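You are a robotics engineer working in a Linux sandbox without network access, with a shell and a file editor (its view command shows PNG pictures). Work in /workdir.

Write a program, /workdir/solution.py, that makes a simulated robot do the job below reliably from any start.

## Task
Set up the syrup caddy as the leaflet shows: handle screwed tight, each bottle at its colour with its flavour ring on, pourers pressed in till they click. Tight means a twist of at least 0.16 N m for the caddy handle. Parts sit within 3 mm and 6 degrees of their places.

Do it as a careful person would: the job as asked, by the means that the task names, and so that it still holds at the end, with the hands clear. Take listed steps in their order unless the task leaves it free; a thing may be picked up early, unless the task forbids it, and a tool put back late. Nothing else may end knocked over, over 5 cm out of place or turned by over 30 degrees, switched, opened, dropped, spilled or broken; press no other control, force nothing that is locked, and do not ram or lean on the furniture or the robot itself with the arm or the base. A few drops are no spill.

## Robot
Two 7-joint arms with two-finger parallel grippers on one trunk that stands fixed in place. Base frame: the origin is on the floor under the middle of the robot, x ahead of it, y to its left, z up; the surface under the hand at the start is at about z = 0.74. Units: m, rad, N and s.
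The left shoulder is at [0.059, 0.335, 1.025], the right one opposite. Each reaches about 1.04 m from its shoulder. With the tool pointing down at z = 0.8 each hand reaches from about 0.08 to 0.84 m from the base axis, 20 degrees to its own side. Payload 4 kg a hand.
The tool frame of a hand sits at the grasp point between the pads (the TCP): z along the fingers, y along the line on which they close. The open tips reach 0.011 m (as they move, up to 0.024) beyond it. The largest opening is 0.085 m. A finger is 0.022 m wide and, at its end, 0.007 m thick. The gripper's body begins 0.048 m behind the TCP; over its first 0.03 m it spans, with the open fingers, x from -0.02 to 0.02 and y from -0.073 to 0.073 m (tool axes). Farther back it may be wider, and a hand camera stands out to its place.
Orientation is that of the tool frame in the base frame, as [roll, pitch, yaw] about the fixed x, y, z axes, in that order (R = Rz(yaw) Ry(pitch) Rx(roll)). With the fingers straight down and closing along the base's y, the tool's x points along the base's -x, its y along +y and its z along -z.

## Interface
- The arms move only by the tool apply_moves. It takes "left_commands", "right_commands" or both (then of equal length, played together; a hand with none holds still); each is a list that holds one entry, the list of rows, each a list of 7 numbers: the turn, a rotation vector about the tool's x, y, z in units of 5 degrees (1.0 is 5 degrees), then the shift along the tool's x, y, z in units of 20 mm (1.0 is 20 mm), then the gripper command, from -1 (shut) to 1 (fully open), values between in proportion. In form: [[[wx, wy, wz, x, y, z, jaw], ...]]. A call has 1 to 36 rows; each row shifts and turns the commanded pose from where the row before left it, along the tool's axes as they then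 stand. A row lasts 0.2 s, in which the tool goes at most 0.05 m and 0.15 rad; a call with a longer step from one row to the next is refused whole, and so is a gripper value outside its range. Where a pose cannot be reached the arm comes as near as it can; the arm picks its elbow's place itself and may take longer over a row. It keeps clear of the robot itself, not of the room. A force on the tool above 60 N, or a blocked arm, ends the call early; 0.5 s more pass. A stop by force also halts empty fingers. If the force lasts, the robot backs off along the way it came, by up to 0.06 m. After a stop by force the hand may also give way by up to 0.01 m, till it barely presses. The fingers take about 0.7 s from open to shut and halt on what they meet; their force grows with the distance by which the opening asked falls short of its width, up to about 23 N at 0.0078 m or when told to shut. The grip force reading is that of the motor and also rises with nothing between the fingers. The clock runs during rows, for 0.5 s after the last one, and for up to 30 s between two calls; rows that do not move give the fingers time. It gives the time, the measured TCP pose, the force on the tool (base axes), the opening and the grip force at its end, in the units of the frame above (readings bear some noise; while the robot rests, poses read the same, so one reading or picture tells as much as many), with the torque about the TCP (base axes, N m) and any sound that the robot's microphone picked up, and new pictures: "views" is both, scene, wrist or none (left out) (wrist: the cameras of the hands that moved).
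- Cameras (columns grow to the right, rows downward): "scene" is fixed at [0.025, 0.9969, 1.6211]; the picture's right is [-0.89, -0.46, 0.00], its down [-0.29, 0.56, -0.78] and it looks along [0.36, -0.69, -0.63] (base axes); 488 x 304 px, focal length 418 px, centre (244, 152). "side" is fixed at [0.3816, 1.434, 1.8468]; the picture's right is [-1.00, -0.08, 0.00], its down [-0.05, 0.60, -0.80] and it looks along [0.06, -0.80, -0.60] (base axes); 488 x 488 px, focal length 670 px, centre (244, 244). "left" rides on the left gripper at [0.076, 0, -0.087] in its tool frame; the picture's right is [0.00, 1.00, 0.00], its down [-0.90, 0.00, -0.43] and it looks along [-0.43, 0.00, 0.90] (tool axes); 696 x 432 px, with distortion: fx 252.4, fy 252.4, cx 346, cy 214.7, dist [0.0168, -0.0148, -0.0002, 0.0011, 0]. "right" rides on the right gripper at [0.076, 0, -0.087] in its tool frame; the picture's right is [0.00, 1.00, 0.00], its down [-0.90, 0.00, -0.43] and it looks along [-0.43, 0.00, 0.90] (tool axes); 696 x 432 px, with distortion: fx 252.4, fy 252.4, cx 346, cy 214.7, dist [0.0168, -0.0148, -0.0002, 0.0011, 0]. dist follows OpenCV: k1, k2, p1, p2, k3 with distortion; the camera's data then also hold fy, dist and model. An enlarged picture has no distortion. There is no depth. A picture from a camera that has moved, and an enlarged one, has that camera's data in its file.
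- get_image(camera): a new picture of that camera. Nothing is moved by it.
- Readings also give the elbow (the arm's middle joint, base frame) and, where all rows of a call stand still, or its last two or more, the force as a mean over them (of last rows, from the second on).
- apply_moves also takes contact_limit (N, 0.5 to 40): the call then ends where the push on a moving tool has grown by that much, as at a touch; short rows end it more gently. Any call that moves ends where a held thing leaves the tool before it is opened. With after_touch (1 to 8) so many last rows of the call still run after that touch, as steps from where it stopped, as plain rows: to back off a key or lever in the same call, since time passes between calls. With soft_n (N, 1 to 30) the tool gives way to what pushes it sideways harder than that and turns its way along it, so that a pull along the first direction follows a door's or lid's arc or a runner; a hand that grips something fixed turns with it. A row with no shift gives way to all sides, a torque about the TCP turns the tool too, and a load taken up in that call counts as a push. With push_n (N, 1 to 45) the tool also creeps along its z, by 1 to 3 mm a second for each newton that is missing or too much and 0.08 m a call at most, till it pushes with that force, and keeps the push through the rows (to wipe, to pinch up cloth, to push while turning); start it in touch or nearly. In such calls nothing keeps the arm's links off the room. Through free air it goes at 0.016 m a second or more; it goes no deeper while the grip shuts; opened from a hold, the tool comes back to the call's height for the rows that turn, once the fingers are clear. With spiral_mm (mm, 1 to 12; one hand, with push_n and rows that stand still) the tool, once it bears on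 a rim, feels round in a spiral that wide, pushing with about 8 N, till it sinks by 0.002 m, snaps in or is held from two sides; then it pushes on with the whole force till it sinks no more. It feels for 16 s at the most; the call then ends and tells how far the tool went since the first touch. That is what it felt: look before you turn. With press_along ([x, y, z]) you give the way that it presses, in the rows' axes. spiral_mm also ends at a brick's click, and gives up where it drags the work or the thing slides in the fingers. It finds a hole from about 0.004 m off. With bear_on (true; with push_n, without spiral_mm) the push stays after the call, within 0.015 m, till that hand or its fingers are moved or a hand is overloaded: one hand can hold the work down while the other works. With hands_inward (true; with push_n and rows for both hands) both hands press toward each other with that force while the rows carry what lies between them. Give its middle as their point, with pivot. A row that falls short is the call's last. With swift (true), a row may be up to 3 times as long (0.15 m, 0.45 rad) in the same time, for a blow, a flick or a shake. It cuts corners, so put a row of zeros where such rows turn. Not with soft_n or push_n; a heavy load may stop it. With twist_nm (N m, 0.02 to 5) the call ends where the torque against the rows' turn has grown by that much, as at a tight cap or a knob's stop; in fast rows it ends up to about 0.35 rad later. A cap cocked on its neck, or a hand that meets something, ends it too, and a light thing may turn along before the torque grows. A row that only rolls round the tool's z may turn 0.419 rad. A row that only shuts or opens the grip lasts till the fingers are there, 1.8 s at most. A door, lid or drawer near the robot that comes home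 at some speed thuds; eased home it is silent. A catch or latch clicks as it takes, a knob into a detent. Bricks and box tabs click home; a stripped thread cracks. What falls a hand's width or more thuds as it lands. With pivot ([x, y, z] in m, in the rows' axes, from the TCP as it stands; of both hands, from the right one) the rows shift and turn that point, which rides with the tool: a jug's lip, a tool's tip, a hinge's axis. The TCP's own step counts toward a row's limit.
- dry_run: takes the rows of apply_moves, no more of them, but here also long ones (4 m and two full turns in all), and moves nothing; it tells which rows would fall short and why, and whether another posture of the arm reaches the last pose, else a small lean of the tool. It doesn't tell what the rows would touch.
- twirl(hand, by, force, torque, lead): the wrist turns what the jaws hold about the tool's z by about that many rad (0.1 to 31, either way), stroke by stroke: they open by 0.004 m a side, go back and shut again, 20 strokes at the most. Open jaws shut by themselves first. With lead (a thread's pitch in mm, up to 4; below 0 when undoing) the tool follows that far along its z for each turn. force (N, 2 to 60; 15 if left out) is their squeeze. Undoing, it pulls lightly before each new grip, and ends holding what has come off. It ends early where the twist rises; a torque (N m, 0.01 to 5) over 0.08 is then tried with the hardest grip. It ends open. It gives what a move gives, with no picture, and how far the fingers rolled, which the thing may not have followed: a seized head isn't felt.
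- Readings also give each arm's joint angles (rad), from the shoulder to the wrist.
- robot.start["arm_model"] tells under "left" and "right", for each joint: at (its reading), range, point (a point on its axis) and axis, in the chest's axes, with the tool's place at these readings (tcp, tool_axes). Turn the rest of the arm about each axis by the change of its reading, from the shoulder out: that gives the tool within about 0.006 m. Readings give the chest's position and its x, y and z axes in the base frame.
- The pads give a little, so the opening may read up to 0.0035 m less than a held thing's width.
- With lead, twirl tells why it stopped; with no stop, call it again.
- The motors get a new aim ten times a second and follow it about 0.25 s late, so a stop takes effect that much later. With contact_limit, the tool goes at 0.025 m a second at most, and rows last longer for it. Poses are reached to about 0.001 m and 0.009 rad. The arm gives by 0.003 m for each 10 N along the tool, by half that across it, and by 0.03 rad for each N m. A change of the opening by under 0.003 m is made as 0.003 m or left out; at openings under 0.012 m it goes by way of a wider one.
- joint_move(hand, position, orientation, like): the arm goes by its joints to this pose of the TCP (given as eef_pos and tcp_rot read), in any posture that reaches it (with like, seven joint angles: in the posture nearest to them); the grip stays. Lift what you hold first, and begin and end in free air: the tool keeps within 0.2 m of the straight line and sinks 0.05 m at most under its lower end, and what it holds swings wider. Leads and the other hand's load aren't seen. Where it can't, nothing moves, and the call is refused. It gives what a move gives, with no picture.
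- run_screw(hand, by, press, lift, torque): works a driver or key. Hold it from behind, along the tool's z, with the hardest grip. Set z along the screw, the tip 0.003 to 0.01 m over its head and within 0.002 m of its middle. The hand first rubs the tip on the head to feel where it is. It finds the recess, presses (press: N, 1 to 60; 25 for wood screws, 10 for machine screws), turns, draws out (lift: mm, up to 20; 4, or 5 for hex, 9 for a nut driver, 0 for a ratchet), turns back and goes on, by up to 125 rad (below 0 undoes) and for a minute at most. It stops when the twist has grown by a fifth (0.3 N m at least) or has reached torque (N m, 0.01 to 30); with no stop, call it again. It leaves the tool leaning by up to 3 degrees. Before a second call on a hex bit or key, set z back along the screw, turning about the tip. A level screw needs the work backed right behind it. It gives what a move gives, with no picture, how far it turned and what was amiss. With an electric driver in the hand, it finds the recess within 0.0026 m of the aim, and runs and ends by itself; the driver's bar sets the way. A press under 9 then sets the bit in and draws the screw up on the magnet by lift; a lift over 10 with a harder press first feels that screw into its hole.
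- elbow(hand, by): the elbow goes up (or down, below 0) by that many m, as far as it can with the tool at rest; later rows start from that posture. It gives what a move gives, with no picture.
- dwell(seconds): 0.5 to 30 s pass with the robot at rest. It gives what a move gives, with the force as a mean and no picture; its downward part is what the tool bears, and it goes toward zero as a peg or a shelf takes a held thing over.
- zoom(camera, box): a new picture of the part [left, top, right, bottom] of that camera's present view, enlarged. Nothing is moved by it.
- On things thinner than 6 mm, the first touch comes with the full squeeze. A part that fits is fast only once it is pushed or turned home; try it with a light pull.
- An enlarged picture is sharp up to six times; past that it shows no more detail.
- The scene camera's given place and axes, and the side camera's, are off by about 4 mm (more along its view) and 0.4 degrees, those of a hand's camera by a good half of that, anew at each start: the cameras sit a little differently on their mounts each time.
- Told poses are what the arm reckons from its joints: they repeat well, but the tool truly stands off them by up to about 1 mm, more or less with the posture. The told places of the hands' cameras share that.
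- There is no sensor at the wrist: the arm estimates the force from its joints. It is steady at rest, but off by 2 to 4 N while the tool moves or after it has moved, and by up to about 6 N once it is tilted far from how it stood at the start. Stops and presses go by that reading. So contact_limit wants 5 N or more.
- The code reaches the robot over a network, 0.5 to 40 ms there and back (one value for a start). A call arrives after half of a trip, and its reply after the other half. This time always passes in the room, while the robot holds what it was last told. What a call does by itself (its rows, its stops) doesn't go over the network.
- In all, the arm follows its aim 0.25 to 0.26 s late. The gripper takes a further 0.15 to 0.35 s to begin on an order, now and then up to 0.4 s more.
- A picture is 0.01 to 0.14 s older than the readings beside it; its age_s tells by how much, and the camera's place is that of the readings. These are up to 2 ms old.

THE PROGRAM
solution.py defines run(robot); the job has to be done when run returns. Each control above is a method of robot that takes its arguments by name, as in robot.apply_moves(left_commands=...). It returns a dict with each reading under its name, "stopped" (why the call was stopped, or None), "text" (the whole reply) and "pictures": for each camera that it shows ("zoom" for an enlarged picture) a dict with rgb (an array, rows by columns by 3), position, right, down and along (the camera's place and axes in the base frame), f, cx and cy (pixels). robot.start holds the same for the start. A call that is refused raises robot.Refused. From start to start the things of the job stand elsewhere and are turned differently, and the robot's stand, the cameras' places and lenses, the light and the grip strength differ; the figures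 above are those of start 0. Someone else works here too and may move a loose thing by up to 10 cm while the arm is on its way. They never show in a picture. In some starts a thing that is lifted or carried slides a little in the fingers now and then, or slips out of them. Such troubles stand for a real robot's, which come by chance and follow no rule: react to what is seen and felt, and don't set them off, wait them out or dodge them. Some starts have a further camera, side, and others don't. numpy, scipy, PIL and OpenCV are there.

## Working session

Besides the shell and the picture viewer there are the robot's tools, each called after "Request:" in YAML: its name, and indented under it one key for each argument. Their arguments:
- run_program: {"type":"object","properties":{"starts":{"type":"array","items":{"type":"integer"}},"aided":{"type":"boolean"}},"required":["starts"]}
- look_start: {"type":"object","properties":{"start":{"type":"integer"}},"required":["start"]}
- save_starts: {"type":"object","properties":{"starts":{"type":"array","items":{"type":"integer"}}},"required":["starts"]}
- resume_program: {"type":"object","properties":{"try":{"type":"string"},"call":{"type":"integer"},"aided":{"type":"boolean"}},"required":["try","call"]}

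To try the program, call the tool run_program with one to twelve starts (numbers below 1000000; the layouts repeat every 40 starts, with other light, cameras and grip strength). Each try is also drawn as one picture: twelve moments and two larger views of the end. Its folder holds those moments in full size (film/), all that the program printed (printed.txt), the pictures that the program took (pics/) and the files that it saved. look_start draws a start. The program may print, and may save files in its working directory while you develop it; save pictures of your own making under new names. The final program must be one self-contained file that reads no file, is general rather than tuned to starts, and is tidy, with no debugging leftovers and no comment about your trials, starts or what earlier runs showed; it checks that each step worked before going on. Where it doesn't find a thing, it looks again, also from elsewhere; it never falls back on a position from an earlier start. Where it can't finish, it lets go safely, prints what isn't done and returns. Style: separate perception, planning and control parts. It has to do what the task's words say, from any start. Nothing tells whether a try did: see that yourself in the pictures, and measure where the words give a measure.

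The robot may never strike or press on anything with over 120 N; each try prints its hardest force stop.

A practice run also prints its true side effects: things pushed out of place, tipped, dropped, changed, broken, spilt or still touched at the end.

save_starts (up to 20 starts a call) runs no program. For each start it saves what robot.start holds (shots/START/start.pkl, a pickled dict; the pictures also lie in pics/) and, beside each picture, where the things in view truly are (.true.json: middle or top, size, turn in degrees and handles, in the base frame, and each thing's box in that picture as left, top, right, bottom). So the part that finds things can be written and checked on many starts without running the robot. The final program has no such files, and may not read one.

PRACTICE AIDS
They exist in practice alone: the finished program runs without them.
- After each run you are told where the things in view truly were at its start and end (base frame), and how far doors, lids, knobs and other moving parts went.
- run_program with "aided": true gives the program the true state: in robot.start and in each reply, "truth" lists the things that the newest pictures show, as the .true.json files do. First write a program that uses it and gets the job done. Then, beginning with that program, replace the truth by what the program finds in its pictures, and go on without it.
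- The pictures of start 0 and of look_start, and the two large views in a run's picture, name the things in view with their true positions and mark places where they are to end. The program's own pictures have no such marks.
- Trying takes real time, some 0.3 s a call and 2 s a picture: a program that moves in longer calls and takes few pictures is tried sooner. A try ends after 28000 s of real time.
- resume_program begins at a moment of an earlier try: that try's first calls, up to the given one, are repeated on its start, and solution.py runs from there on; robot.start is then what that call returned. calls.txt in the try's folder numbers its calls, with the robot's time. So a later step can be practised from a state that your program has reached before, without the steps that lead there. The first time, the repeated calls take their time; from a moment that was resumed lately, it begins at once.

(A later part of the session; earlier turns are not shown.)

```bash
cd /workdir && cat src/50_job.py dev/trace.py tmp/t23.py dev/pv.py
```

```text
# ======================================================================================
# The job
# ======================================================================================

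TRIES = 6
OFF_SEAT, ON_SEAT, SPOUT_TOLERANCE = 0.007, 0.002, rad(2.5)
RUN_DOWN_TORQUE, TIGHT_TORQUE = 0.12, 0.32


def seat_error(thing, socket):
    """How far a part is beside its seat and above it, or endless values if it leans."""
    offset = thing.pose[:3, 3] - socket.pose[:3, 3]
    return (np.linalg.norm(offset[:2]), abs(offset[2])) if tilt_of(thing.pose) < rad(8) else (np.inf, np.inf)


def spout_error(thing, socket):
    """The angle by which a part has to be turned on its seat."""
    return socket.keyed * wrapped(heading_of(socket.pose[:3, 0]) - heading_of(thing.pose[:3, 0]))


class Job:
    """The leaflet's steps in their order, each checked and tried again where it failed."""

    def __init__(self, robot):
        readings, start = dict(robot.start), robot.start
        chest = frame(start["chest position"], np.array(start["chest axes"]).T)
        self.hands = {side: Hand(robot, readings, side) for side in SIDES}
        self.scene = Scene()
        self.planner = Planner({side: Arm(start["arm_model"][side], chest) for side in SIDES}, self.scene)
        self.mover = Mover(self.hands, self.planner)
        self.scout = Scout(self.hands, self.scene, self.planner, self.mover)
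        self.handler = Handler(self.hands, self.scene, self.planner, self.mover, self.scout)
        self.start_pictures = start["pictures"]
        self.fast, self.pourers, self.done = set(), {}, set()

    def open_steps(self):
        """The steps that are not done yet; the inner cups come before the outer ones."""
        order = [self.scene.flavours[cup] for cup in (1, 2, 0, 3)]
        steps = [("handle", None), *itertools.product(("bottle", "ring", "pourer"), order)]
        return [step for step in steps if step not in self.done]

    def do(self):
        for hand in self.hands.values():
            hand.calibrate()
        self.scout.take_stock([hand.view_of(self.start_pictures[side]) for side, hand in self.hands.items()])
        self._work_through()
        for _ in range(2):
            self._review()
            if not self.open_steps():
                break
            self._work_through()

    def _work_through(self):
        for kind, flavour in self.open_steps():
            before = {"ring": "bottle", "pourer": "ring"}.get(kind)
            if not before or (before, flavour) in self.done:
                self._persist(kind, flavour)

    def _review(self):
        """Look over the whole caddy; steps whose parts do not show in their places are opened again."""
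        views = self.scout.look_at_caddy()
        for kind, flavour in list(self.done):
            name = self._name(kind, flavour)
            found = followed(self.scene.things[name], views, self.scene.around(name))
            if found.match < GLIMPSED or max(seat_error(found, self.scene.socket(kind, flavour))) > OFF_SEAT:
                self.done.remove((kind, flavour))

    def _persist(self, kind, flavour):
        failures = 0
        for _ in range(2 * TRIES):
            self.planner.variety = 0.4 * failures
            try:
                if self._advance(kind, flavour):
                    self.done.add((kind, flavour))
                    break
            except Trouble as trouble:
                print(f"{flavour or 'caddy'} {kind}: {trouble}")
                failures += TRIES if isinstance(trouble, Missing) else 1
                self.make_safe()
                if failures >= TRIES:
                    break
        self.planner.variety = 0.0

    def _name(self, kind, flavour):
        """The part for a step; the pourers are all alike, and the standing, near ones go first."""
        if kind != "pourer":
            return f"{flavour} {kind}" if flavour else kind
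        if flavour not in self.pourers:
            free = [name for name in PARTS if PARTS[name] is POURER and name not in self.pourers.values()]
            self.pourers[flavour] = min(free, key=lambda name: (
                (tilt_of(self.scene.things[name].pose) > rad(20), self.scene.things[name].pose[0, 3])
                if name in self.scene.things else (2, 0.0)))
        return self.pourers[flavour]

    def _advance(self, kind, flavour):
        """Look at a part and do the next thing that it needs; true once it needs nothing."""
        name, find_socket = self._name(kind, flavour), functools.partial(self.scene.socket, kind, flavour)
        thing = self.scout.locate(name, mounted=name in self.fast)
        pose, (beside, above) = thing.pose, seat_error(thing, find_socket())
        if above < OFF_SEAT < beside < 0.11:
            self.scout.look_at_caddy()
            thing.pose = pose
        if name in self.fast and max(seat_error(thing, find_socket())) > OFF_SEAT:
            raise Trouble(f"the {name} is fast but not in its place")
        action = self._need(name, find_socket())
        if action:
            hand = action(name, find_socket)
            if self._need(name, find_socket()) or not self._shows_seated(hand, name, find_socket()):
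                return False
        self.scene.things[name].pose = find_socket().pose
        return True

    def _need(self, name, socket):
        """What is to be done next with a part, as far as it is known, or None."""
        thing = self.scene.things[name]
        if name not in self.fast:
            if max(seat_error(thing, socket)) > OFF_SEAT:
                return self._bring
            return {"handle": self._screw_tight, "pourer": self._finish_pourer}.get(thing.model.kind)
        return self._finish_pourer if abs(spout_error(thing, socket)) > SPOUT_TOLERANCE else None

    def _shows_seated(self, hand, name, socket):
        """Whether a part that the hand has just left shows right on its seat."""
        self.scene.things[name].pose = socket.pose
        found = self.handler.glance(hand, name)
        return (found and found.match > SEEN and max(seat_error(found, socket)) < ON_SEAT
                and abs(spout_error(found, socket)) < SPOUT_TOLERANCE)

    def _bring(self, name, find_socket):
        """Take a part to its socket, or else to a spot from which that can be done."""
        thing = self.scene.things[name]
        plan = self.planner.transfer(name, [find_socket()])
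        for lying in (True,) if thing.model.kind in ("handle", "pourer") else (False, True):
            plan = plan or self.planner.transfer(name, self.planner.free_spots(name, thing.middle, lying))
        if not plan:
            raise Trouble(f"no grasp was found for the {name}")
        visit, socket = plan
        hand = self.handler.pick(name, visit)
        with self._listening(hand, name):
            visit = self.handler.put(hand, find_socket if socket.depth else lambda: socket)
            if socket.keyed:
                self.handler.press(hand)
            self.handler.let_go(hand, visit.rise)
        return hand

    @contextlib.contextmanager
    def _listening(self, hand, name):
        """A pourer that is heard to click while the hand works on it is fast."""
        clicks = hand.clicks
        try:
            yield
        finally:
            if hand.clicks > clicks and PARTS[name] is POURER:
                self.fast.add(name)

    def _take_from_above(self, name, angle):
        plan = self.planner.twisting(name, angle)
        if not plan:
            raise Trouble(f"the {name} cannot be reached from above")
        return self.handler.take_hold(name, plan[0]), *plan

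    def _screw_tight(self, name, _):
        """Run the handle down till it has stopped twice, then twist it till the torque is felt."""
        hand, visit, _ = self._take_from_above(name, 0.0)
        runs = (hand.run_down(RUN_DOWN_TORQUE)["stopped"] for _ in range(6))
        if len(list(itertools.islice(filter(None, runs), 2))) == 2:
            hand.set_opening(0.0)
            if any([hand.twist(TIGHT_TORQUE) for _ in range(2)]):
                self.fast.add(name)
        self.handler.release(hand, visit.grip, 0.04)
        return hand

    def _finish_pourer(self, name, find_socket):
        """Turn the spout toward the labels, and press the pourer in if it has not clicked."""
        hand, visit, angle = self._take_from_above(name, spout_error(self.scene.things[name], find_socket()))
        thing = self.scene.things[name]
        axis = frame(thing.pose[:3, 3])
        with self._listening(hand, name):
            for part in np.diff(np.linspace(0, angle, 2 + int(abs(angle) / 0.5))):
                motion = axis @ frame(axes=about(Z, part)) @ inverse(axis)
                hand.slide(motion @ hand.pose)
                thing.pose = motion @ thing.pose
            if name not in self.fast:
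                self.handler.press(hand)
            self.handler.release(hand, visit.grip, visit.rise)
        return hand

    def make_safe(self):
        """Back off, put down what is held, and bring the open hands into free air."""
        for hand in self.hands.values():
            for measure in (self.handler.back_off, self.handler.set_down, self.mover.withdraw):
                with contextlib.suppress(Trouble):
                    measure(hand)

    def finish(self):
        self.make_safe()
        for hand in self.hands.values():
            with contextlib.suppress(Trouble):
                self.mover.park(hand)
        undone = [f"{flavour or 'caddy'} {kind}" for kind, flavour in self.open_steps()]
        print("Not done: " + ", ".join(undone) if undone else "The caddy is set up.")


def run(robot):
    job = Job(robot)
    try:
        job.do()
    except Trouble as trouble:
        print(trouble)
    finally:
        job.finish()


# ---------------------------------------------------------------- development tracing
import time as _time, pickle as _pickle, traceback as _tb, os as _os
np.set_printoptions(precision=4, suppress=True, linewidth=220)
_LOG = open('log.txt', 'w'); _S = dict(t=0.0, n=0, truth=[], depth=0, views=[], review=0, troubles=0, wall=_time.time(), where={}, cpu=_time.process_time())
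def log(*a): print('%6.1f #%-3d' % (_S['t'], _S['n']), ' ' * _S['depth'], *a, file=_LOG, flush=True)
_H = {'handle': 0.08, 'bottle': 0.058, 'ring': 0.0075, 'pourer': 0.036}
def _tname(m):
    return {'handle': 'caddy handle', 'bottle': m.tone + ' syrup bottle', 'ring': m.tone + ' flavour ring', 'pourer': 'pourer', 'caddy': 'syrup caddy'}.get(m.kind)
def desc(th):
    if th is None: return 'None'
    m = th.model; c = place(th.pose, np.array([0, 0, _H[m.kind]]) if m.kind in _H else np.array([-0.007, 0, 0.022]) * (m.kind == 'caddy'))
    s = '%s/%s m%.2f %s t%.0f h%.0f' % (m.kind, m.tone[:3], th.match, c.round(4), np.degrees(tilt_of(th.pose)), np.degrees(heading_of(th.pose[:3, 0] if tilt_of(th.pose) < 0.2 else th.pose[:3, 2])))
    tt = [t for t in _S['truth'] if t['name'] == _tname(m)]
    if tt:
        t = min(tt, key=lambda t: np.linalg.norm(c - t['centre'])); s += ' ERR%s t%d y%d' % (((c - t['centre']) * 1e3).round(1), t['tilt'], t['yaw'] + 90)
    return s
class _Abort(Exception): pass
MAX_T, MAX_TROUBLES = 2600, 12
def _moves(rep):
    for t in rep['truth']:
        if t['name'] in ('pourer', 'thumb nut'): continue
        c = np.array(t['centre']); old = _S['where'].get(t['name']); _S['where'][t['name']] = c
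        held = any(np.linalg.norm(c - rep[h + '_eef_pos']) < 0.12 for h in SIDES if h + '_eef_pos' in rep)
        if old is not None and np.linalg.norm(c - old) > 0.008 and not held and (c[2] < 0.815 or abs(c[2] - old[2]) < 0.004): log('MOVED', t['name'], old, '->', c, 'tilt', t['tilt'])
class _Proxy:
    def __init__(s, r): s.r, s.start, s.Refused = r, r.start, r.Refused
    def __getattr__(s, k):
        def f(**kw):
            try: rep = getattr(s.r, k)(**kw)
            except s.r.Refused as e: log('REFUSED', k, kw if k != 'apply_moves' else '', e); raise
            _S['n'] += 1; _S['t'] = rep.get('time', _S['t'])
            if rep.get('truth'): _S['truth'] = rep['truth']; _moves(rep)
            if _S['t'] > MAX_T or _S['troubles'] > MAX_TROUBLES: raise _Abort()
            if k not in ('zoom', 'get_image'):
                h = kw.get('hand') or ('left' if 'left_commands' in kw else 'right')
                extra = [l for l in rep['text'].split('\n') if not l.startswith(('left_', 'right_', 'time:', 'chest', 'left joints', 'right joints', 'stops so far', 'hardest'))]
                opts = {a: b for a, b in kw.items() if a in ('contact_limit', 'push_n', 'spiral_mm', 'twist_nm', 'torque')}
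                if extra or opts or VERBOSE:
                    log('.', k[:5], h[0], opts or '', np.array(rep[h + '_eef_pos']), 'F', rep[h + '_contact_force'], 'Tz', rep[h + '_torque'][2], 'w', rep[h + '_grip_width'], rep[h + '_grip_force'], ' | '.join(e.split('; the commanded')[0].replace('the force on the tool changed by as much as was asked', 'touch') for e in extra))
                if k == 'joint_move' and np.abs(np.array(rep[h + '_joint angles']) - kw['like']).max() > 0.3: log('POSTURE', np.array(rep[h + '_joint angles']) - kw['like'])
            return rep
        return f
VERBOSE = False
def _wrap(owner, name, before=None, after=None):
    g = globals() if owner is None else None
    f = g[name] if g else getattr(owner, name)
    def w(*a, **k):
        t = _time.process_time(); _S['review'] = name == '_review' or _S['review'] and name != '_advance'
        if before: log('>', name, before(*a, **k)); _S['depth'] += 1
        try: r = f(*a, **k)
        except Trouble as e:
            if not getattr(e, 'told', 0): log('!! TROUBLE in', name, e); e.told = 1; _S['troubles'] += 1
            raise
        finally: _S['depth'] -= bool(before)
        if after:
            o = after(r, *a, **k)
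            if o is not None: log('=', name, o, '(%.1fs)' % (_time.process_time() - t) if _time.process_time() - t > 1 else '')
        return r
    if g: g[name] = w
    else: setattr(owner, name, w)
def _visit(v):
    if not v: return 'NONE'
    return '%s h%.3f at %s lean %.0f cam%+.1f out %s' % (v.side, v.grip.height, v.pose[:3, 3].round(3), 180 - np.degrees(tilt_of(v.pose)), v.pose[2, 0], (v.outer[:3, 3] - v.pose[:3, 3]).round(3))
def _keep(tag, views, things, around=None):
    """Save the views with their fits for offline work."""
    _os.makedirs('fits', exist_ok=True); rec = dict(tag=tag, truth=_S['truth'], around=around and around.fields, things=[(t.model.kind, t.model.tone, t.pose, t.match) for t in things], views=[v._rec for v in views])
    _pickle.dump(rec, open('fits/%03d_%s.pkl' % (_S['n'], tag), 'wb'))
_vinit = View.__init__
def _vi(self, picture, gain, mount=np.eye(4), hand=None):
    _vinit(self, picture, gain, mount, hand)
    p = {k: v for k, v in picture.items() if k != 'rgb'}; p['jpg'] = cv2.imencode('.jpg', picture['rgb'], [1, 96])[1]
    self._rec = (p, gain, mount, hand and hand.fields)
View.__init__ = _vi
_wrap(Job, '_advance', lambda s, k, f: '=================== %s %s' % (k, f))
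_wrap(Job, '_screw_tight', lambda *a: ''); _wrap(Job, '_shows_seated', None, lambda r, *a: str(r)); _wrap(Job, '_finish_pourer', lambda s, n, f: '%s %.1f' % (n, np.degrees(spout_error(s.scene.things[n], f())))); _wrap(Job, 'make_safe', lambda s: '')
_wrap(Scout, 'take_stock', lambda *a: '', lambda r, s, v: '\n    '.join([str(s.scene.flavours)] + [n + ' ' + desc(t) for n, t in s.scene.things.items()]))
_wrap(Scout, '_survey', lambda s: '', lambda r, s: (_keep('survey', r, []), len(r))[1]); _wrap(Scout, 'look_round', lambda s, p: p)
_wrap(Scout, '_leads', None, lambda r, s, n, *a: n + ' ' + ' ; '.join('%.2f %s t%.0f' % (t.match, t.middle.round(3), np.degrees(tilt_of(t.pose))) for t in r))
_wrap(Scout, '_close_look', None, lambda r, s, n, l: n + ' ' + desc(r))
_wrap(None, 'followed', None, lambda r, t, v, a: (_keep('followed', v, [t, r], a), desc(r) + ' d%s' % ((r.middle - t.middle) * 1e3).round(1))[1] if len(v) == 1 or _S['review'] or t.model.kind == 'caddy' else None)
_wrap(None, 'refound', None, lambda r, t, v, a: (_keep('refound', v, [t, r], a), desc(r) if r.match < SURE else None)[1])
_wrap(None, 'fit_held', None, lambda r, m, i, tool, v, a: (_keep('held', [v], [Thing(m, tool @ i), Thing(m, tool @ r[0], r[1]), Thing(CADDY, tool)], a), desc(Thing(m, tool @ r[0], r[1])) + ' d%s %.1fdeg' % (((r[0] - i)[:3, 3] * 1e3).round(1), np.degrees(gap(i, r[0])[1])))[1])
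_wrap(Planner, 'transfer', None, lambda r, s, n, k: (_visit(r[0]) + ' -> %s %s' % ('caddy' if r[1].depth else 'TABLE', r[1].pose[:3, 3].round(3))) if r else 'NONE')
_wrap(Planner, 'placing', None, lambda r, *a: _visit(r)); _wrap(Planner, 'twisting', None, lambda r, *a: _visit(r[0]) + ' by %.0f' % np.degrees(r[1]) if r else 'NONE')
_wrap(Space, 'route', None, lambda r, *a: 'NONE' if r is None else None if len(r) == 1 else '%d legs' % len(r))
_wrap(Handler, 'pick', lambda s, n, v: n); _wrap(Handler, 'put', lambda s, h, f: ''); _wrap(Handler, 'set_down', lambda s, h: ''); _wrap(Handler, '_lower', None, lambda r, *a: '%.1f mm' % (r * 1e3)); _wrap(Job, '_review', lambda s: '', lambda r, s: 'done %d' % len(s.done))
_wrap(Hand, 'travel'); _wrap(Hand, 'slide'); _wrap(Hand, 'calibrate', None, lambda r, s: (s.mount[:3, 3] * 1e3).round(1))
_run = run
def run(robot):
    log('START', _time.strftime('%H:%M:%S'))
    try: _run(_Proxy(robot))
    except _Abort: log('ABORT'); print('ABORT')
    except Exception: log(_tb.format_exc()); raise
    finally: import resource; log('END MB %.0f cpu %.0f wall %.0f' % (resource.getrusage(0).ru_maxrss / 1024, _time.process_time() - _S['cpu'], _time.time() - _S['wall']))
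exec(open('/workdir/dev/pv.py').read())
cases=pickle.load(open('/workdir/tmp/spouts.pkl','rb'))
def endmodel(k,sides=True):
    tip=[rod(SPOUT[1],SPOUT[2],(0.0036,0.003),'steel','sides'),rod(SPOUT[2],SPOUT[3],(0.003,0.0026),'steel','sides')]*sides+[rod(np.subtract(SPOUT[3],1e-5*unit(np.subtract(SPOUT[3],SPOUT[2]))),SPOUT[3],0.0026,'steel','top')]*k
    return Model('spout',tip,'black',0.001,0.06)
END=endmodel(2); VAR={'e2':END,'e5':endmodel(5),'rim':endmodel(2,False)}
SH=(0.003,0.003,0.001,0.0001,0.0001,0.0001)
res=[]
for f,p,x in cases:
    V,T,A,_=load(f); t0=time.time()
    p=frame(place(p,POURER.middle)-POURER.middle)
    B=[refine(POURER_BODY,p,[v],(0.0015,0.0008,0.0005),SH,A) for v in V]
    hs=rad(np.arange(0,360,8)); S=[]
    for h in hs:
        tot=np.array([0,4.])
        for v,b in zip(V,B):
            q=b@frame(axes=about(Z,h)); pr=Probes(END,q,v)
            if len(pr.points): tot+=pr.tally(q,0.001)[:2]
        S.append(tot[0]/tot[1])
    S=np.array(S); S2=(np.roll(S,1)+S+np.roll(S,-1))/3; h=hs[S2.argmax()]; far=np.abs(wrapped(hs-h))>rad(25)
    e=lambda h:np.degrees(wrapped(h-rad(x['yaw']+90)))
    row=[e(h)]; fine=h+rad(np.arange(-14,14.1,1)); lifts=np.outer(np.arange(-0.001,0.00051,0.00015),Z)
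    for k,M in VAR.items():
        F=np.array([sum(scan(M,b@frame(axes=about(Z,a)),[v],0.0002,lifts) for v,b in zip(V,B)) for a in fine])
        w=np.maximum(F-F.max()+0.04,0).sum(1); row.append(e(fine@w/w.sum()))
    res.append(row+[S.max()-S[far].max(),time.time()-t0,p[2,3]>0.84 and x['tilt']==0])
    if max(np.abs(row[1:]))>3.5: print(f[14:],np.round(res[-1],2),x['tilt'],x['yaw']+90)
R=np.array(res); print(np.percentile(np.abs(R),[0,50,90,100],axis=0).round(2)); c=R[:,-1]>0; print(c.sum(),R[c].mean(0),R[c].std(0),np.abs(R[c]).max(0))
import glob,pickle,sys,time
sys.path.insert(0,'/workdir/tmp')
for _f in sorted(glob.glob('/workdir/src/*.py')): exec(compile(open(_f).read(),_f,'exec'))
from mont import mont
from truth import truth
np.set_printoptions(precision=4,suppress=True,linewidth=200)
STARTS=[42,48,49,51,53,58,64,68,69,72,73,74]
def recs(s): return pickle.load(open(f'/workdir/runs/012_start{s}/recs.pkl','rb'))
def tcp(r,h=None):
    h=h or r['hand']; return frame(r['state'][h+'_eef_pos'],Rotation.from_euler('xyz',r['state'][h+'_tcp_rot']).as_matrix())
def draw(view,things,around=None,img=None,k=1):
    if img is None:
        img=cv2.cvtColor(np.clip(view.colour*(255/FULL_SCALE),0,255).astype(np.uint8),cv2.COLOR_RGB2BGR)
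        if k!=1: img=cv2.resize(img,None,fx=k,fy=k,interpolation=cv2.INTER_CUBIC)
    for m,T in things:
        p=Probes(m,T,view,around)
        if not len(p.points): continue
        _,px,n=p.normals(T)
        for q,nn,s,l,w in zip(px,n,p.sign,p.roles,p.weight):
            c=(0,0,255) if l==2 else (255,0,255) if l else (0,255,0) if s else (255,255,0) if w>0.5 else (255,120,0)
            cv2.circle(img,tuple((((q+0.5)*k-0.5)*8).round().astype(int).tolist()),8,c,-1,cv2.LINE_AA,3)
    return img
def setup(R):
    gain={h:np.median([white_balance(r['rgb']) for r in R if r['hand']==h and r['name'] in('start','survey')],0) for h in('left','right')}
    mount={r['hand']:camera_mount(View(r,gain[r['hand']]),tcp(r)) for r in R if r['name']=='fingers'}
    return lambda r:View(r,gain[r['hand']],mount[r['hand']],Solid.union(gripper_blocks(r['state'][r['hand']+'_grip_width'])).at(tcp(r)))
def tru(R):
    out={}
    for r in R:
        for t in r['truth'] or []: out.setdefault((t['name'],tuple(np.round(t['centre'],2))),t)
    return list(out.values())

MODELS={('handle','brown'):HANDLE,('pourer','black'):POURER,('caddy','label'):CADDY,('pads','black'):CADDY,('leaflet','white'):LEAFLET,('board','wood'):POURER_BOARD,**{('bottle',f):BOTTLES[f] for f in FLAVOURS},**{('ring',f):RINGS[f] for f in FLAVOURS}}
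def load(f):
    r=pickle.load(open(f,'rb')); V=[]
    for p,gain,mount,hand in r['views']:
        p=dict(p); p['rgb']=cv2.imdecode(p['jpg'],1); V.append(View(p,gain,mount,hand and Solid(*hand)))
    return V,[Thing(MODELS[k,t],p,m) for k,t,p,m in r['things']],r['around'] and Solid(*r['around']),r['truth']

def held(f):
    V,T,A,tr=load(f); v=V[0]; tool=T[2].pose
    w=2*abs(place(inverse(tool),v.hand.centres[1])[1])-0.007
    if T[0].model is POURER and 0.002<0.0296-w<0.008: v=v.widened(tool,0.0296,w)
    return v,T,A,tr,w

import re as _re, os as _os
_MOUNTS=pickle.load(open('/workdir/tmp/mounts.pkl','rb')); _load=load
def load(f):
    run=f.split('runs/')[1].split('/')[0]
    if run+'l' not in _MOUNTS: return _load(f)
    old=[np.array(x.split(),float) for x in _re.findall(r'calibrate \[(.*?)\]',open(f'/workdir/runs/{run}/log.txt').read())]
    r=pickle.load(open(f,'rb')); V=[]
    for p,gain,mount,hand in r['views']:
        k=np.argmin([np.linalg.norm(mount[:3,3]*1e3-o) for o in old])
        p=dict(p); p['rgb']=cv2.imdecode(p['jpg'],1); V.append(View(p,gain,_MOUNTS[run+'lr'[k]],hand and Solid(*hand)))
    return V,[Thing(MODELS[k,t],p,m) for k,t,p,m in r['things']],r['around'] and Solid(*r['around']),r['truth']
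```

```bash
cd /workdir && cp -r src tmp/src_019b && grep -n "TROUBLE\|REFUSED\|ABORT\|END" runs/019_start*/log.txt | cut -c1-260; grep -n -B22 -A12 "no free way" runs/019_start11/log.txt | cut -c1-230
```

```text
runs/019_start0/log.txt:200: 700.8 #239    !! TROUBLE in put no way was found to put the mint ring in its place
runs/019_start0/log.txt:443:1273.5 #546    !! TROUBLE in slide the hand was held up on its way
runs/019_start0/log.txt:536:1485.5 #641    !! TROUBLE in put the pourer 3 would not go in
runs/019_start0/log.txt:624:1620.5 #727  END MB 234 cpu 114 wall 2033
runs/019_start1/log.txt:346: 992.7 #418    REFUSED joint_move {'hand': 'right', 'position': [0.6299423739310048, 0.04409350072231211, 0.9406563308015967], 'like': [0.37901523257845143, 0.6410413787681034, -0.010537300278401713, 1.7918173371920307, 1.2528622633
runs/019_start1/log.txt:347: 992.7 #418    !! TROUBLE in travel joint_move was refused: it found no way there; nothing moved
runs/019_start1/log.txt:351: 999.2 #423    REFUSED joint_move {'hand': 'right', 'position': [0.6336383911197855, 0.05447116460246545, 0.9532521402100904], 'like': [0.5948089240475887, 0.7086584850265875, -0.000842544581756073, 1.2062517608641972, 0.02220637166
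runs/019_start1/log.txt:352: 999.2 #423    !! TROUBLE in travel joint_move was refused: it found no way there; nothing moved
runs/019_start1/log.txt:435:1235.0 #510  END MB 234 cpu 95 wall 1474
runs/019_start11/log.txt:396:1199.5 #493    !! TROUBLE in put no way was found to put the pourer 1 in its place
runs/019_start11/log.txt:423:1254.6 #521    !! TROUBLE in put no free way was found for the arm
runs/019_start11/log.txt:449:1294.2 #547    REFUSED joint_move {'hand': 'right', 'position': [0.4824596089542714, -0.1459210246504694, 0.9690514383490586], 'like': [-0.8546136727898654, 0.501273733978421, -1.2779499268408867, 2.2489089316082485, 0.996038270960
runs/019_start11/log.txt:450:1294.2 #547    !! TROUBLE in travel joint_move was refused: it found no way there; nothing moved
runs/019_start11/log.txt:483:1425.0 #592    !! TROUBLE in put no way was found to put the pourer 1 in its place
runs/019_start11/log.txt:552:1535.0 #658  END MB 245 cpu 113 wall 1831
runs/019_start2/log.txt:116: 477.4 #134    !! TROUBLE in put the mint bottle would not go in
runs/019_start2/log.txt:514:1521.5 #651  END MB 231 cpu 112 wall 1851
runs/019_start28/log.txt:455:1301.4 #565  END MB 231 cpu 98 wall 1526
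runs/019_start37/log.txt:88: 399.4 #101    REFUSED joint_move {'hand': 'right', 'position': [0.41074617793332546, 0.04275383817488143, 0.8777933769123294], 'like': [0.4561158474872607, 0.5442020967567128, -0.03162363658902762, 2.187831290704758, 1.320975725935
runs/019_start37/log.txt:89: 399.4 #101    !! TROUBLE in travel joint_move was refused: it found no way there; nothing moved
runs/019_start37/log.txt:139: 522.1 #158    !! TROUBLE in put the mint bottle would not go in
runs/019_start37/log.txt:348: 962.6 #414    !! TROUBLE in pick the fingers missed the pourer 4
runs/019_start37/log.txt:360: 999.9 #430    !! TROUBLE in pick the fingers missed the pourer 4
runs/019_start37/log.txt:429:1200.4 #515    !! TROUBLE in _finish_pourer the fingers missed the pourer 4
runs/019_start37/log.txt:443:1235.7 #535    !! TROUBLE in slide the hand was held up on its way
runs/019_start37/log.txt:565:1598.3 #704    REFUSED joint_move {'hand': 'right', 'position': [0.48113161843664054, -0.06146810948331605, 0.9491019616909351], 'like': [0.08676063032625353, 0.4607200435717131, -0.021082514557614864, 2.297542760705056, 1.25589516
runs/019_start37/log.txt:566:1598.3 #704    !! TROUBLE in travel joint_move was refused: it found no way there; nothing moved
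runs/019_start37/log.txt:586:1662.3 #733    !! TROUBLE in _finish_pourer the fingers missed the pourer 1
runs/019_start37/log.txt:600:1711.3 #757    !! TROUBLE in slide the hand was held up on its way
runs/019_start37/log.txt:707:1978.0 #923  END MB 231 cpu 135 wall 2370
runs/019_start8/log.txt:378:1225.3 #482     !! TROUBLE in travel the arm did not arrive: stopped (right hand): the held thing left the tool; the commanded pose is now the measured one
runs/019_start8/log.txt:431:1344.0 #525  END MB 235 cpu 95 wall 1504
runs/019_start9/log.txt:146: 521.7 #166    REFUSED joint_move {'hand': 'right', 'position': [0.2812230037348762, 0.020060668559084338, 0.8552146598552709], 'like': [1.69570209786932, 0.7933854296441445, -0.0077881064038811815, 2.184719202407537, -1.78308545179
runs/019_start9/log.txt:147: 521.7 #166    !! TROUBLE in travel joint_move was refused: it found no way there; nothing moved
runs/019_start9/log.txt:148: 524.2 #167    REFUSED joint_move {'hand': 'right', 'position': [0.2812230037348762, 0.020060668559084338, 0.8552146598552709], 'like': [1.69570209786932, 0.7933854296441445, -0.0077881064038811815, 2.184719202407537, -1.78308545179
runs/019_start9/log.txt:149: 524.2 #167    !! TROUBLE in travel joint_move was refused: it found no way there; nothing moved
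runs/019_start9/log.txt:150: 525.8 #168    REFUSED joint_move {'hand': 'right', 'position': [0.2812230037348762, 0.020060668559084338, 0.8552146598552709], 'like': [1.69570209786932, 0.7933854296441445, -0.0077881064038811815, 2.184719202407537, -1.78308545179
runs/019_start9/log.txt:151: 525.8 #168    !! TROUBLE in travel joint_move was refused: it found no way there; nothing moved
runs/019_start9/log.txt:168: 555.6 #183    REFUSED joint_move {'hand': 'right', 'position': [0.16020357026025822, 0.12231431417193339, 0.9645261716856435], 'like': [1.4689605505981485, 0.14958467228870206, 0.16331487661864055, 2.2105939264068843, -0.3734621361
runs/019_start9/log.txt:169: 555.6 #183    !! TROUBLE in travel joint_move was refused: it found no way there; nothing moved
runs/019_start9/log.txt:420:1136.4 #485  END MB 231 cpu 86 wall 1286
401-1199.5 #493    > put 
402-1199.5 #493     = placing right h0.022 at [ 0.408 -0.2    0.773] lean 3 cam-0.0 out [0.    0.    0.022] 
403-1209.6 #496     = fit_held pourer/bla m0.55 [ 0.3965 -0.2015  0.7734] t97 h-179 ERR[ 1.5 -1.5 -3.6] t89 y179 d[ 0.3  0.6 -0.3] 7.1deg 
404-1210.8 #497     . apply r {'contact_limit': 9} [ 0.4099 -0.2     0.788 ] F [1.3, -0.3, -0.7] Tz -0.07 w 0.03 33.3 
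405-1210.8 #498     = fit_held pourer/bla m0.72 [ 0.3953 -0.2019  0.7688] t87 h180 ERR[ 0.3 -1.9 -2.2] t83 y176 d[-0.4  0.8  1.1] 3.4deg 
406-1211.9 #499     . apply r {'contact_limit': 7} [ 0.4096 -0.1982  0.7816] F [0.5, -0.6, -0.2] Tz -0.09 w 0.03 33.8 
407-1212.6 #500     . apply r {'contact_limit': 7} [ 0.4098 -0.1981  0.7807] F [0.4, -0.7, -0.2] Tz -0.09 w 0.03 33.5 
408-1213.3 #501     . apply r {'contact_limit': 7} [ 0.4094 -0.1992  0.7805] F [0.4, -0.5, -0.1] Tz -0.11 w 0.03 33.6 
409-1215.2 #502     . apply r {'contact_limit': 7} [ 0.4099 -0.1989  0.7736] F [0.1, -1.0, 1.4] Tz 0.03 w 0.03 33.7 stopped in row 7 (right hand): touch
410-1215.2 #502     = _lower -1.2 mm 
411-1217.6 #504  > _advance =================== pourer cherry
412-1235.9 #508   = _close_look pourer 1 pourer/bla m0.82 [ 0.3905 -0.2019  0.7491] t113 h177 ERR[ 0.5  0.1 -0.9] t113 y192 
413-1235.9 #508   = transfer left h0.022 at [ 0.397 -0.202  0.77 ] lean 23 cam-0.4 out [0.   0.   0.04] -> caddy [ 0.588 -0.146  0.86 ] (1.1s)
414-1235.9 #508   > pick pourer 1
415-1241.7 #510    = route 2 legs 
416-1246.6 #513    = followed pourer/bla m0.86 [ 0.3912 -0.2017  0.7492] t113 h177 ERR[ 1.2  0.3 -0.8] t113 y192 d[0.7 0.2 0.1] 
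417-1251.1 #517    . apply l {'contact_limit': 7} [ 0.3981 -0.2013  0.7707] F [2.5, 1.9, 1.6] Tz -0.14 w 0.0412 0.1 
418-1251.8 #518    . apply l {'contact_limit': 7} [ 0.3977 -0.2021  0.7707] F [1.8, 1.6, 1.2] Tz -0.17 w 0.0412 0.0 
419-1254.6 #521    = fit_held pourer/bla m0.87 [ 0.3899 -0.2013  0.7902] t113 h177 ERR[ 0.9 -0.3  0.2] t113 y192 d[ 0.4  0.  -1.2] 0.2deg 
420-1254.6 #521   > put 
421-1254.6 #521    = placing left h0.022 at [ 0.573 -0.153  0.882] lean 90 cam+1.0 out [0.    0.    0.039] 
422-1254.6 #521    = route NONE 
423:1254.6 #521    !! TROUBLE in put no free way was found for the arm
424-1254.6 #521  > make_safe 
425-1257.8 #522   . apply l {'contact_limit': 9} [ 0.3975 -0.2022  0.8508] F [0.9, 3.2, -0.5] Tz -0.26 w 0.0244 34.0 
426-1257.8 #522   > set_down 
427-1257.8 #522    = placing left h0.022 at [ 0.441 -0.139  0.771] lean 5 cam-0.0 out [0.    0.    0.022] 
428-1257.8 #522    > put 
429-1257.8 #522     = placing left h0.022 at [ 0.441 -0.142  0.771] lean 5 cam-0.0 out [0.    0.    0.022] 
430-1260.0 #524     = fit_held pourer/bla m0.89 [ 0.4262 -0.14    0.7766] t90 h180 ERR[ 1.2  0.  -0.4] t90 y180 d[-0.   0.3 -0. ] 0.4deg 
431-1261.1 #525     . apply l {'contact_limit': 9} [ 0.4402 -0.1429  0.7854] F [1.9, 1.6, 1.3] Tz -0.05 w 0.0244 33.5 
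432-1261.1 #526     = fit_held pourer/bla m0.86 [ 0.4256 -0.1415  0.7696] t90 h180 ERR[ 0.6 -0.5  0.6] t91 y180 d[ 0.  -0.3 -0.1] 0.3deg 
433-1262.3 #527     . apply l {'contact_limit': 7} [ 0.4405 -0.1417  0.7762] F [2.6, 1.0, 0.7] Tz -0.01 w 0.0244 33.7 
434-1264.1 #528     . apply l {'contact_limit': 7} [ 0.4409 -0.1423  0.7707] F [2.3, 2.0, 1.3] Tz 0.06 w 0.0244 33.5 stopped in row 7 (left hand): touch
435-1264.1 #528     = _lower 0.1 mm 
```

```bash
cd /workdir && grep -n -A40 "=========== pourer" runs/019_start1/log.txt | sed -n 1,60p | cut -c1-200
```

```text
256: 724.9 #300  > _advance =================== pourer mint
257- 732.5 #304   = _close_look pourer 1 pourer/bla m0.94 [ 0.7299 -0.1437  0.7876] t0 h-6 ERR[ 0.9  1.3 -0.4] t0 y-7 
258- 732.5 #304   = transfer left h0.022 at [ 0.727 -0.134  0.792] lean 30 cam+0.5 out [0.    0.    0.075] -> caddy [0.635 0.191 0.861] (1.0s)
259- 732.5 #304   > pick pourer 1
260- 741.3 #307    = followed pourer/bla m0.94 [ 0.7287 -0.1441  0.7877] t0 h-5 ERR[-0.3  0.9 -0.3] t0 y-7 d[-1.1 -0.4  0.2] 
261- 745.9 #309    . apply l {'contact_limit': 7} [ 0.7254 -0.1335  0.7911] F [-1.0, 1.1, 1.5] Tz 0.33 w 0.0421 0.0 
262- 746.6 #310    . apply l {'contact_limit': 7} [ 0.7266 -0.1335  0.7916] F [-1.3, 0.9, 0.0] Tz 0.34 w 0.0421 0.1 
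263- 750.6 #313    = fit_held pourer/bla m0.91 [ 0.728  -0.1446  0.8627] t1 h-6 ERR[-1.   0.4 -0.3] t1 y-7 d[ 0.4  1.1 -0.2] 0.9deg 
264- 750.6 #313   > put 
265- 750.6 #313    = placing left h0.022 at [0.633 0.201 0.901] lean 30 cam+0.5 out [0.008 0.008 0.056] 
266- 750.6 #313    = route 2 legs 
267- 754.9 #316    = fit_held pourer/bla m0.91 [0.6439 0.1989 0.9532] t0 h-0 ERR[-1.1 -0.1 -0.8] t0 y-1 d[-0.  -0.1  0.2] 0.3deg 
268- 754.9 #317    = followed caddy/lab m0.83 [0.6284 0.1518 0.7637] t0 h-0 ERR[-1.6  1.8  1.7] t0 y0 d[ 0.5  1.1 -0.1] 
269- 757.2 #318    . apply l {'contact_limit': 9} [0.6329 0.2026 0.9317] F [0.0, 0.8, 1.1] Tz 0.1 w 0.0297 29.1 
270- 757.2 #319    = fit_held pourer/bla m0.90 [0.6358 0.1919 0.928 ] t0 h-0 ERR[-1.2 -0.1 -0. ] t0 y-1 d[ 0.4 -0.  -0.8] 0.2deg 
271- 757.2 #320    = followed caddy/lab m0.83 [0.628  0.1514 0.7636] t0 h-0 ERR[-2.   1.4  1.6] t0 y0 d[-0.4 -0.4 -0.1] 
272- 758.9 #321    . apply l {'contact_limit': 7} [0.6333 0.2021 0.9239] F [0.0, 1.3, 0.8] Tz 0.12 w 0.0299 28.8 
273- 759.6 #322    . apply l {'contact_limit': 7} [0.6319 0.2014 0.9229] F [1.0, 1.8, 0.1] Tz 0.13 w 0.0299 28.4 
274- 760.4 #323    . apply l {'contact_limit': 7} [0.6327 0.203  0.9232] F [-0.4, 0.7, 0.5] Tz 0.3 w 0.0299 29.3 
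275- 761.1 #324    . apply l {'contact_limit': 7} [0.6328 0.2017 0.9228] F [0.2, 0.5, 0.5] Tz 0.15 w 0.0299 28.6 
276- 764.8 #325    . apply l {'contact_limit': 7} [0.633  0.2022 0.9001] F [-0.3, 0.4, 1.8] Tz 0.08 w 0.0299 28.5 stopped in row 16 (left hand): touch
277- 764.8 #325    = _lower -0.3 mm 
278- 771.3 #326   . apply l {'contact_limit': 26} [0.6336 0.2026 0.8988] F [0.3, 0.3, 0.7] Tz 0.29 w 0.0299 29.0 heard: snap | stopped in row 30 (left hand): touch
279- 773.8 #329   = followed pourer/bla m0.94 [0.6358 0.1913 0.8964] t0 h1 ERR[-1.2  0.3  1.4] t0 y-1 d[ 0.3 -0.  -0.3] 
280- 773.8 #329   = _shows_seated True 
281: 773.8 #329  > _advance =================== pourer lemon
282- 774.9 #330   = route 2 legs 
283- 791.3 #335   = _close_look pourer 2 pourer/bla m0.93 [ 0.7357 -0.0906  0.7877] t0 h-8 ERR[-0.3  0.4 -0.3] t0 y-7 
284- 791.3 #335   = transfer right h0.022 at [ 0.734 -0.094  0.794] lean 10 cam+0.2 out [0.    0.    0.075] -> caddy [0.635 0.111 0.861] 
285- 791.3 #335   > pick pourer 2
286- 809.7 #339    = followed pourer/bla m0.94 [ 0.7342 -0.0892  0.7876] t0 h-7 ERR[-1.8  1.8 -0.4] t0 y-7 d[-1.6  1.5 -0.1] 
287- 814.3 #341    . apply r {'contact_limit': 7} [ 0.7331 -0.0927  0.7946] F [0.7, -2.3, -0.6] Tz 0.08 w 0.0421 0.0 
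288- 818.2 #344    = fit_held pourer/bla m0.38 [ 0.7341 -0.0887  0.8625] t0 h-7 ERR[ 0.1  0.3 -0.5] t0 y-8 d[ 0.3 -0.1 -0. ] 0.1deg 
289- 818.2 #344   > put 
290- 818.2 #344    = placing right h0.022 at [0.634 0.108 0.904] lean 10 cam+0.2 out [-0.008 -0.008  0.056] 
291- 818.2 #344    = route 2 legs 
292- 821.3 #347    = fit_held pourer/bla m0.48 [0.6265 0.1029 0.953 ] t0 h-1 ERR[ 0.5  0.9 -1. ] t0 y-1 d[-0.3 -0.3 -0.1] 0.3deg 
293- 821.3 #348    = followed caddy/lab m0.77 [0.6278 0.1519 0.7633] t0 h-0 ERR[-2.2  1.9  1.3] t0 y0 d[-0.2  0.5 -0.4] 
294- 823.6 #349    . apply r {'contact_limit': 9} [0.634  0.1079 0.9351] F [0.0, -1.8, -0.8] Tz 0.0 w 0.0297 28.8 
295- 823.6 #350    = fit_held pourer/bla m0.57 [0.6346 0.1121 0.9242] t2 h0 ERR[-0.4  1.1 -3.8] t1 y-1 d[-1.4 -0.1  2.8] 2.0deg 
296- 823.6 #351    = followed caddy/lab m0.77 [0.6278 0.152  0.7631] t0 h-0 ERR[-2.2  2.   1.1] t0 y0 d[-0.1  0.1 -0.2] 
297- 825.4 #352    . apply r {'contact_limit': 7} [0.634  0.1076 0.9294] F [-0.3, -2.1, 0.4] Tz 0.05 w 0.0297 28.5 
298- 829.2 #353    . apply r {'contact_limit': 7} [0.6353 0.1077 0.9031] F [-0.4, -3.1, 5.8] Tz -0.08 w 0.0297 28.5 
299- 829.2 #353    = _lower -3.6 mm 
300- 836.9 #354   . apply r {'contact_limit': 26} [0.636  0.1086 0.8943] F [-2.5, -4.1, 23.5] Tz -0.03 w 0.0297 29.0 heard: snap
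301- 841.4 #358   = followed pourer/bla m0.91 [0.6347 0.1132 0.8959] t0 h-3 ERR[-1.3  2.2  0.9] t0 y-3 d[-0.2  1.3 -0.1] 
302- 841.4 #358   = _shows_seated False 
303: 841.4 #358  > _advance =================== pourer lemon
304- 853.1 #363   = _close_look pourer 2 pourer/bla m0.93 [0.6361 0.1113 0.894 ] t0 h-2 ERR[ 0.1  0.3 -1. ] t0 y-3 (1.5s)
305: 853.1 #363  > _advance =================== pourer grape
306- 853.1 #363   = route 2 legs 
307- 877.8 #368   = _close_look pourer 4 pourer/bla m0.91 [ 0.7588 -0.0229  0.787 ] t0 h153 ERR[-0.2  0.1 -0. ] t4 y156 (1.1s)
308- 877.8 #368   = transfer left h0.022 at [ 0.752 -0.025  0.793] lean 20 cam-0.3 out [0.    0.    0.075] -> caddy [0.635 0.248 0.86 ] 
309- 877.8 #368   > pick pourer 4
310- 887.0 #372    = followed pourer/bla m0.88 [ 0.7601 -0.0221  0.787 ] t0 h159 ERR[1.1 0.9 0. ] t4 y156 d[1.3 0.7 0.1] 
311- 893.2 #376    . apply l {'contact_limit': 7} [ 0.7526 -0.0234  0.7928] F [-1.5, -0.3, 1.3] Tz 0.21 w 0.0416 0.0 
312- 896.9 #379    = fit_held pourer/bla m0.80 [ 0.7594 -0.0216  0.8622] t0 h160 ERR[ 1.4  0.4 -0.8] t4 y159 d[0.4 0.3 0.5] 0.6deg 
313- 896.9 #379   > put 
314- 896.9 #379    = placing left h0.022 at [0.641 0.252 0.903] lean 20 cam-0.3 out [0.    0.    0.039] 
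315- 896.9 #379    = route 3 legs 
```

```bash
cd /workdir && sed -n 78,135p runs/019_start2/log.txt | cut -c1-215
```

```text
 402.1 #90   > _advance =================== bottle mint
 412.5 #94    = _close_look mint bottle bottle/min m0.78 [0.3757 0.5191 0.7621] t90 h142 ERR[-1.3  1.1  0.1] t90 y142 
 412.5 #94    = transfer left h0.104 at [0.331 0.554 0.771] lean 50 cam+0.8 out [0.    0.    0.048] -> caddy [0.535 0.141 0.761] 
 412.5 #94    > pick mint bottle
 424.3 #97     = followed bottle/min m0.79 [0.3737 0.5186 0.762 ] t90 h142 ERR[-3.3  0.6 -0. ] t90 y142 d[-1.9 -0.4 -0.1] 
 427.6 #99     . apply l {'contact_limit': 7} [0.3292 0.5536 0.77  ] F [0.0, 1.7, -0.9] Tz -0.05 w 0.0367 0.0 
 430.3 #102    = fit_held bottle/min m0.77 [0.3687 0.5214 0.7875] t61 h142 ERR[-2.3  1.4 -1.5] t58 y150 d[-47.4   1.9  22.6] 29.6deg 
 430.3 #102   > put 
 430.3 #102    = placing left h0.104 at [0.536 0.142 0.878] lean 11 cam-0.2 out [0.    0.021 0.056] 
 431.6 #103    = route 2 legs 
 444.9 #106    = fit_held bottle/min m0.70 [0.5336 0.152  0.8702] t13 h78 ERR[ 0.6 -3.  -4.8] t16 y-87 d[-22.7  -0.4   7.9] 13.1deg 
 444.9 #107    = followed caddy/lab m0.90 [0.5305 0.0995 0.7632] t0 h-0 ERR[ 0.5 -0.5  1.2] t0 y0 d[ 2.1 -1.2  0.3] 
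 447.1 #108    . apply l {'contact_limit': 9} [0.5365 0.1367 0.9228] F [0.4, -0.1, -4.2] Tz -0.1 w 0.0241 28.0 
 447.1 #109    = fit_held bottle/min m0.77 [0.5368 0.138  0.8528] t2 h-110 ERR[ -0.2  -4.  -10.2] t3 y-86 d[-4.1  0.1  4.3] 2.0deg 
 447.1 #110    = followed caddy/lab m0.88 [0.5305 0.0992 0.7632] t0 h-0 ERR[ 0.5 -0.8  1.2] t0 y0 d[ 0.  -0.2 -0. ] 
 447.1 #110    = placing left h0.104 at [0.538 0.135 0.889] lean 5 cam+0.1 out [0.    0.021 0.056] 
 450.1 #113    = fit_held bottle/min m0.74 [0.5375 0.1608 0.8757] t0 h-100 ERR[  0.5  -3.2 -10.3] t1 y-76 d[-0.1 -0.1 -0.2] 0.0deg 
 450.1 #114    = followed caddy/lab m0.86 [0.5305 0.0994 0.7633] t0 h-0 ERR[ 0.5 -0.6  1.3] t0 y0 d[0.  0.2 0. ] 
 452.2 #115    . apply l {'contact_limit': 9} [0.538  0.1348 0.9264] F [0.2, 2.1, -2.9] Tz -0.08 w 0.0241 28.2 
 452.2 #116    = fit_held bottle/min m0.75 [0.5376 0.1389 0.8567] t0 h-100 ERR[  0.6  -3.1 -10.3] t1 y-76 d[ 0.3 -0.1  0. ] 0.1deg 
 452.2 #117    = followed caddy/lab m0.86 [0.5306 0.0997 0.7632] t0 h-0 ERR[ 0.6 -0.3  1.2] t0 y0 d[ 0.1  0.2 -0.1] 
 453.7 #118    . apply l {'contact_limit': 7} [0.5379 0.1365 0.9185] F [0.2, 0.9, -2.5] Tz -0.02 w 0.0241 27.5 
 458.0 #119    . apply l {'contact_limit': 7} [0.5385 0.1369 0.8817] F [2.8, -1.6, -3.5] Tz -0.18 w 0.0241 28.3 
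 458.0 #119    = _lower -7.2 mm 
 459.5 #121    = fit_held bottle/min m0.75 [0.5368 0.1407 0.8574] t0 h-100 ERR[ 0.8 -2.3 -9.6] t3 y-76 d[-0.8  0.1 -1. ] 0.1deg 
 459.5 #122    = followed caddy/lab m0.89 [0.5304 0.0995 0.7632] t0 h-0 ERR[ 0.4 -0.5  1.2] t0 y0 d[-0.2 -0.1 -0. ] 
 461.0 #123    . apply l {'contact_limit': 7} [0.538  0.1358 0.9177] F [-0.9, 0.2, -2.8] Tz 0.24 w 0.0241 27.6 
 461.7 #124    . apply l {'contact_limit': 7} [0.538 0.137 0.918] F [-0.4, -0.4, -2.2] Tz 0.21 w 0.0241 27.6 
 466.2 #125    . apply l {'contact_limit': 7} [0.5377 0.1356 0.88  ] F [0.5, 0.6, -1.6] Tz 0.08 w 0.0241 28.2 
 466.2 #125    = _lower -7.9 mm 
 467.7 #127    = fit_held bottle/min m0.77 [0.5377 0.1391 0.8581] t0 h-100 ERR[ 0.7 -2.9 -8.9] t2 y-76 d[-0.2 -0.  -0.1] 0.2deg 
 467.7 #128    = followed caddy/lab m0.87 [0.5305 0.0995 0.7631] t0 h-0 ERR[ 0.5 -0.5  1.1] t0 y0 d[ 0.1 -0.1 -0.1] 
 469.2 #129    . apply l {'contact_limit': 7} [0.538  0.136  0.9173] F [-1.0, 0.1, -2.3] Tz 0.09 w 0.0241 27.3 
 469.9 #130    . apply l {'contact_limit': 7} [0.5378 0.1371 0.9172] F [-0.6, 0.2, -1.6] Tz 0.07 w 0.0241 27.7 
 470.7 #131    . apply l {'contact_limit': 7} [0.538  0.1359 0.9177] F [-0.7, 0.5, -1.8] Tz 0.07 w 0.0241 28.2 
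 471.4 #132    . apply l {'contact_limit': 7} [0.5378 0.1372 0.918 ] F [-0.5, 0.3, -1.7] Tz 0.03 w 0.0241 28.2 
 475.9 #133    . apply l {'contact_limit': 7} [0.5372 0.1361 0.8803] F [3.7, 0.3, -1.8] Tz 0.14 w 0.0241 27.7 
 475.9 #133    = _lower -7.5 mm 
 477.4 #134    !! TROUBLE in put the mint bottle would not go in
 477.4 #134  > make_safe 
 479.7 #135   . apply l {'contact_limit': 9} [0.5369 0.1364 0.9656] F [-0.2, 1.1, -4.4] Tz -0.19 w 0.0241 27.3 
 479.7 #135   > set_down 
 479.7 #135    = placing left h0.104 at [0.381 0.126 0.867] lean 5 cam+0.1 out [0.    0.    0.022] 
 479.7 #135    > put 
 479.7 #135     = placing left h0.104 at [0.381 0.126 0.867] lean 5 cam+0.1 out [0.    0.    0.022] 
 483.2 #138     = fit_held bottle/min m0.78 [0.3801 0.1298 0.8196] t0 h-80 ERR[ 2.1 -2.2 -9.4] t2 y-56 d[-0.   0.2  0.2] 0.1deg 
 484.2 #139     . apply l {'contact_limit': 9} [0.3811 0.1256 0.881 ] F [-0.5, 1.4, -1.8] Tz 0.03 w 0.0241 27.9 
 484.2 #140     = fit_held bottle/min m0.78 [0.38   0.1282 0.8114] t1 h-80 ERR[ 2.  -2.8 -9.6] t2 y-55 d[-2.4 -0.1  0.5] 1.4deg 
 485.4 #141     . apply l {'contact_limit': 7} [0.3813 0.1253 0.8733] F [1.1, -0.1, -2.1] Tz 0.04 w 0.0241 28.1 
 488.1 #142     . apply l {'contact_limit': 7} [0.3817 0.1252 0.8578] F [-0.4, -0.6, -1.8] Tz 0.03 w 0.0241 28.0 stopped in row 11 (left hand): touch
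 488.1 #142     = _lower -9.7 mm 
 490.5 #144   > set_down 
 490.5 #144  > _advance =================== bottle mint
 512.1 #148   = _close_look mint bottle bottle/min m0.81 [0.3791 0.1323 0.7985] t0 h-3 ERR[1.1 0.3 0.5] t0 y-55 
 512.1 #148   = transfer left h0.104 at [0.379 0.132 0.858] lean 0 cam-0.0 out [0.    0.    0.045] -> caddy [0.538 0.139 0.761] 
 512.1 #148   > pick mint bottle
 524.3 #151    . apply l {'contact_limit': 9} [0.3785 0.1321 0.8943] F [0.3, 0.8, 0.9] Tz 0.17 w 0.0367 0.1 
 524.3 #152    = followed bottle/min m0.80 [0.3772 0.1327 0.7985] t0 h-3 ERR[-0.8  0.7  0.5] t0 y-55 d[-1.9  0.5 -0. ] 
```

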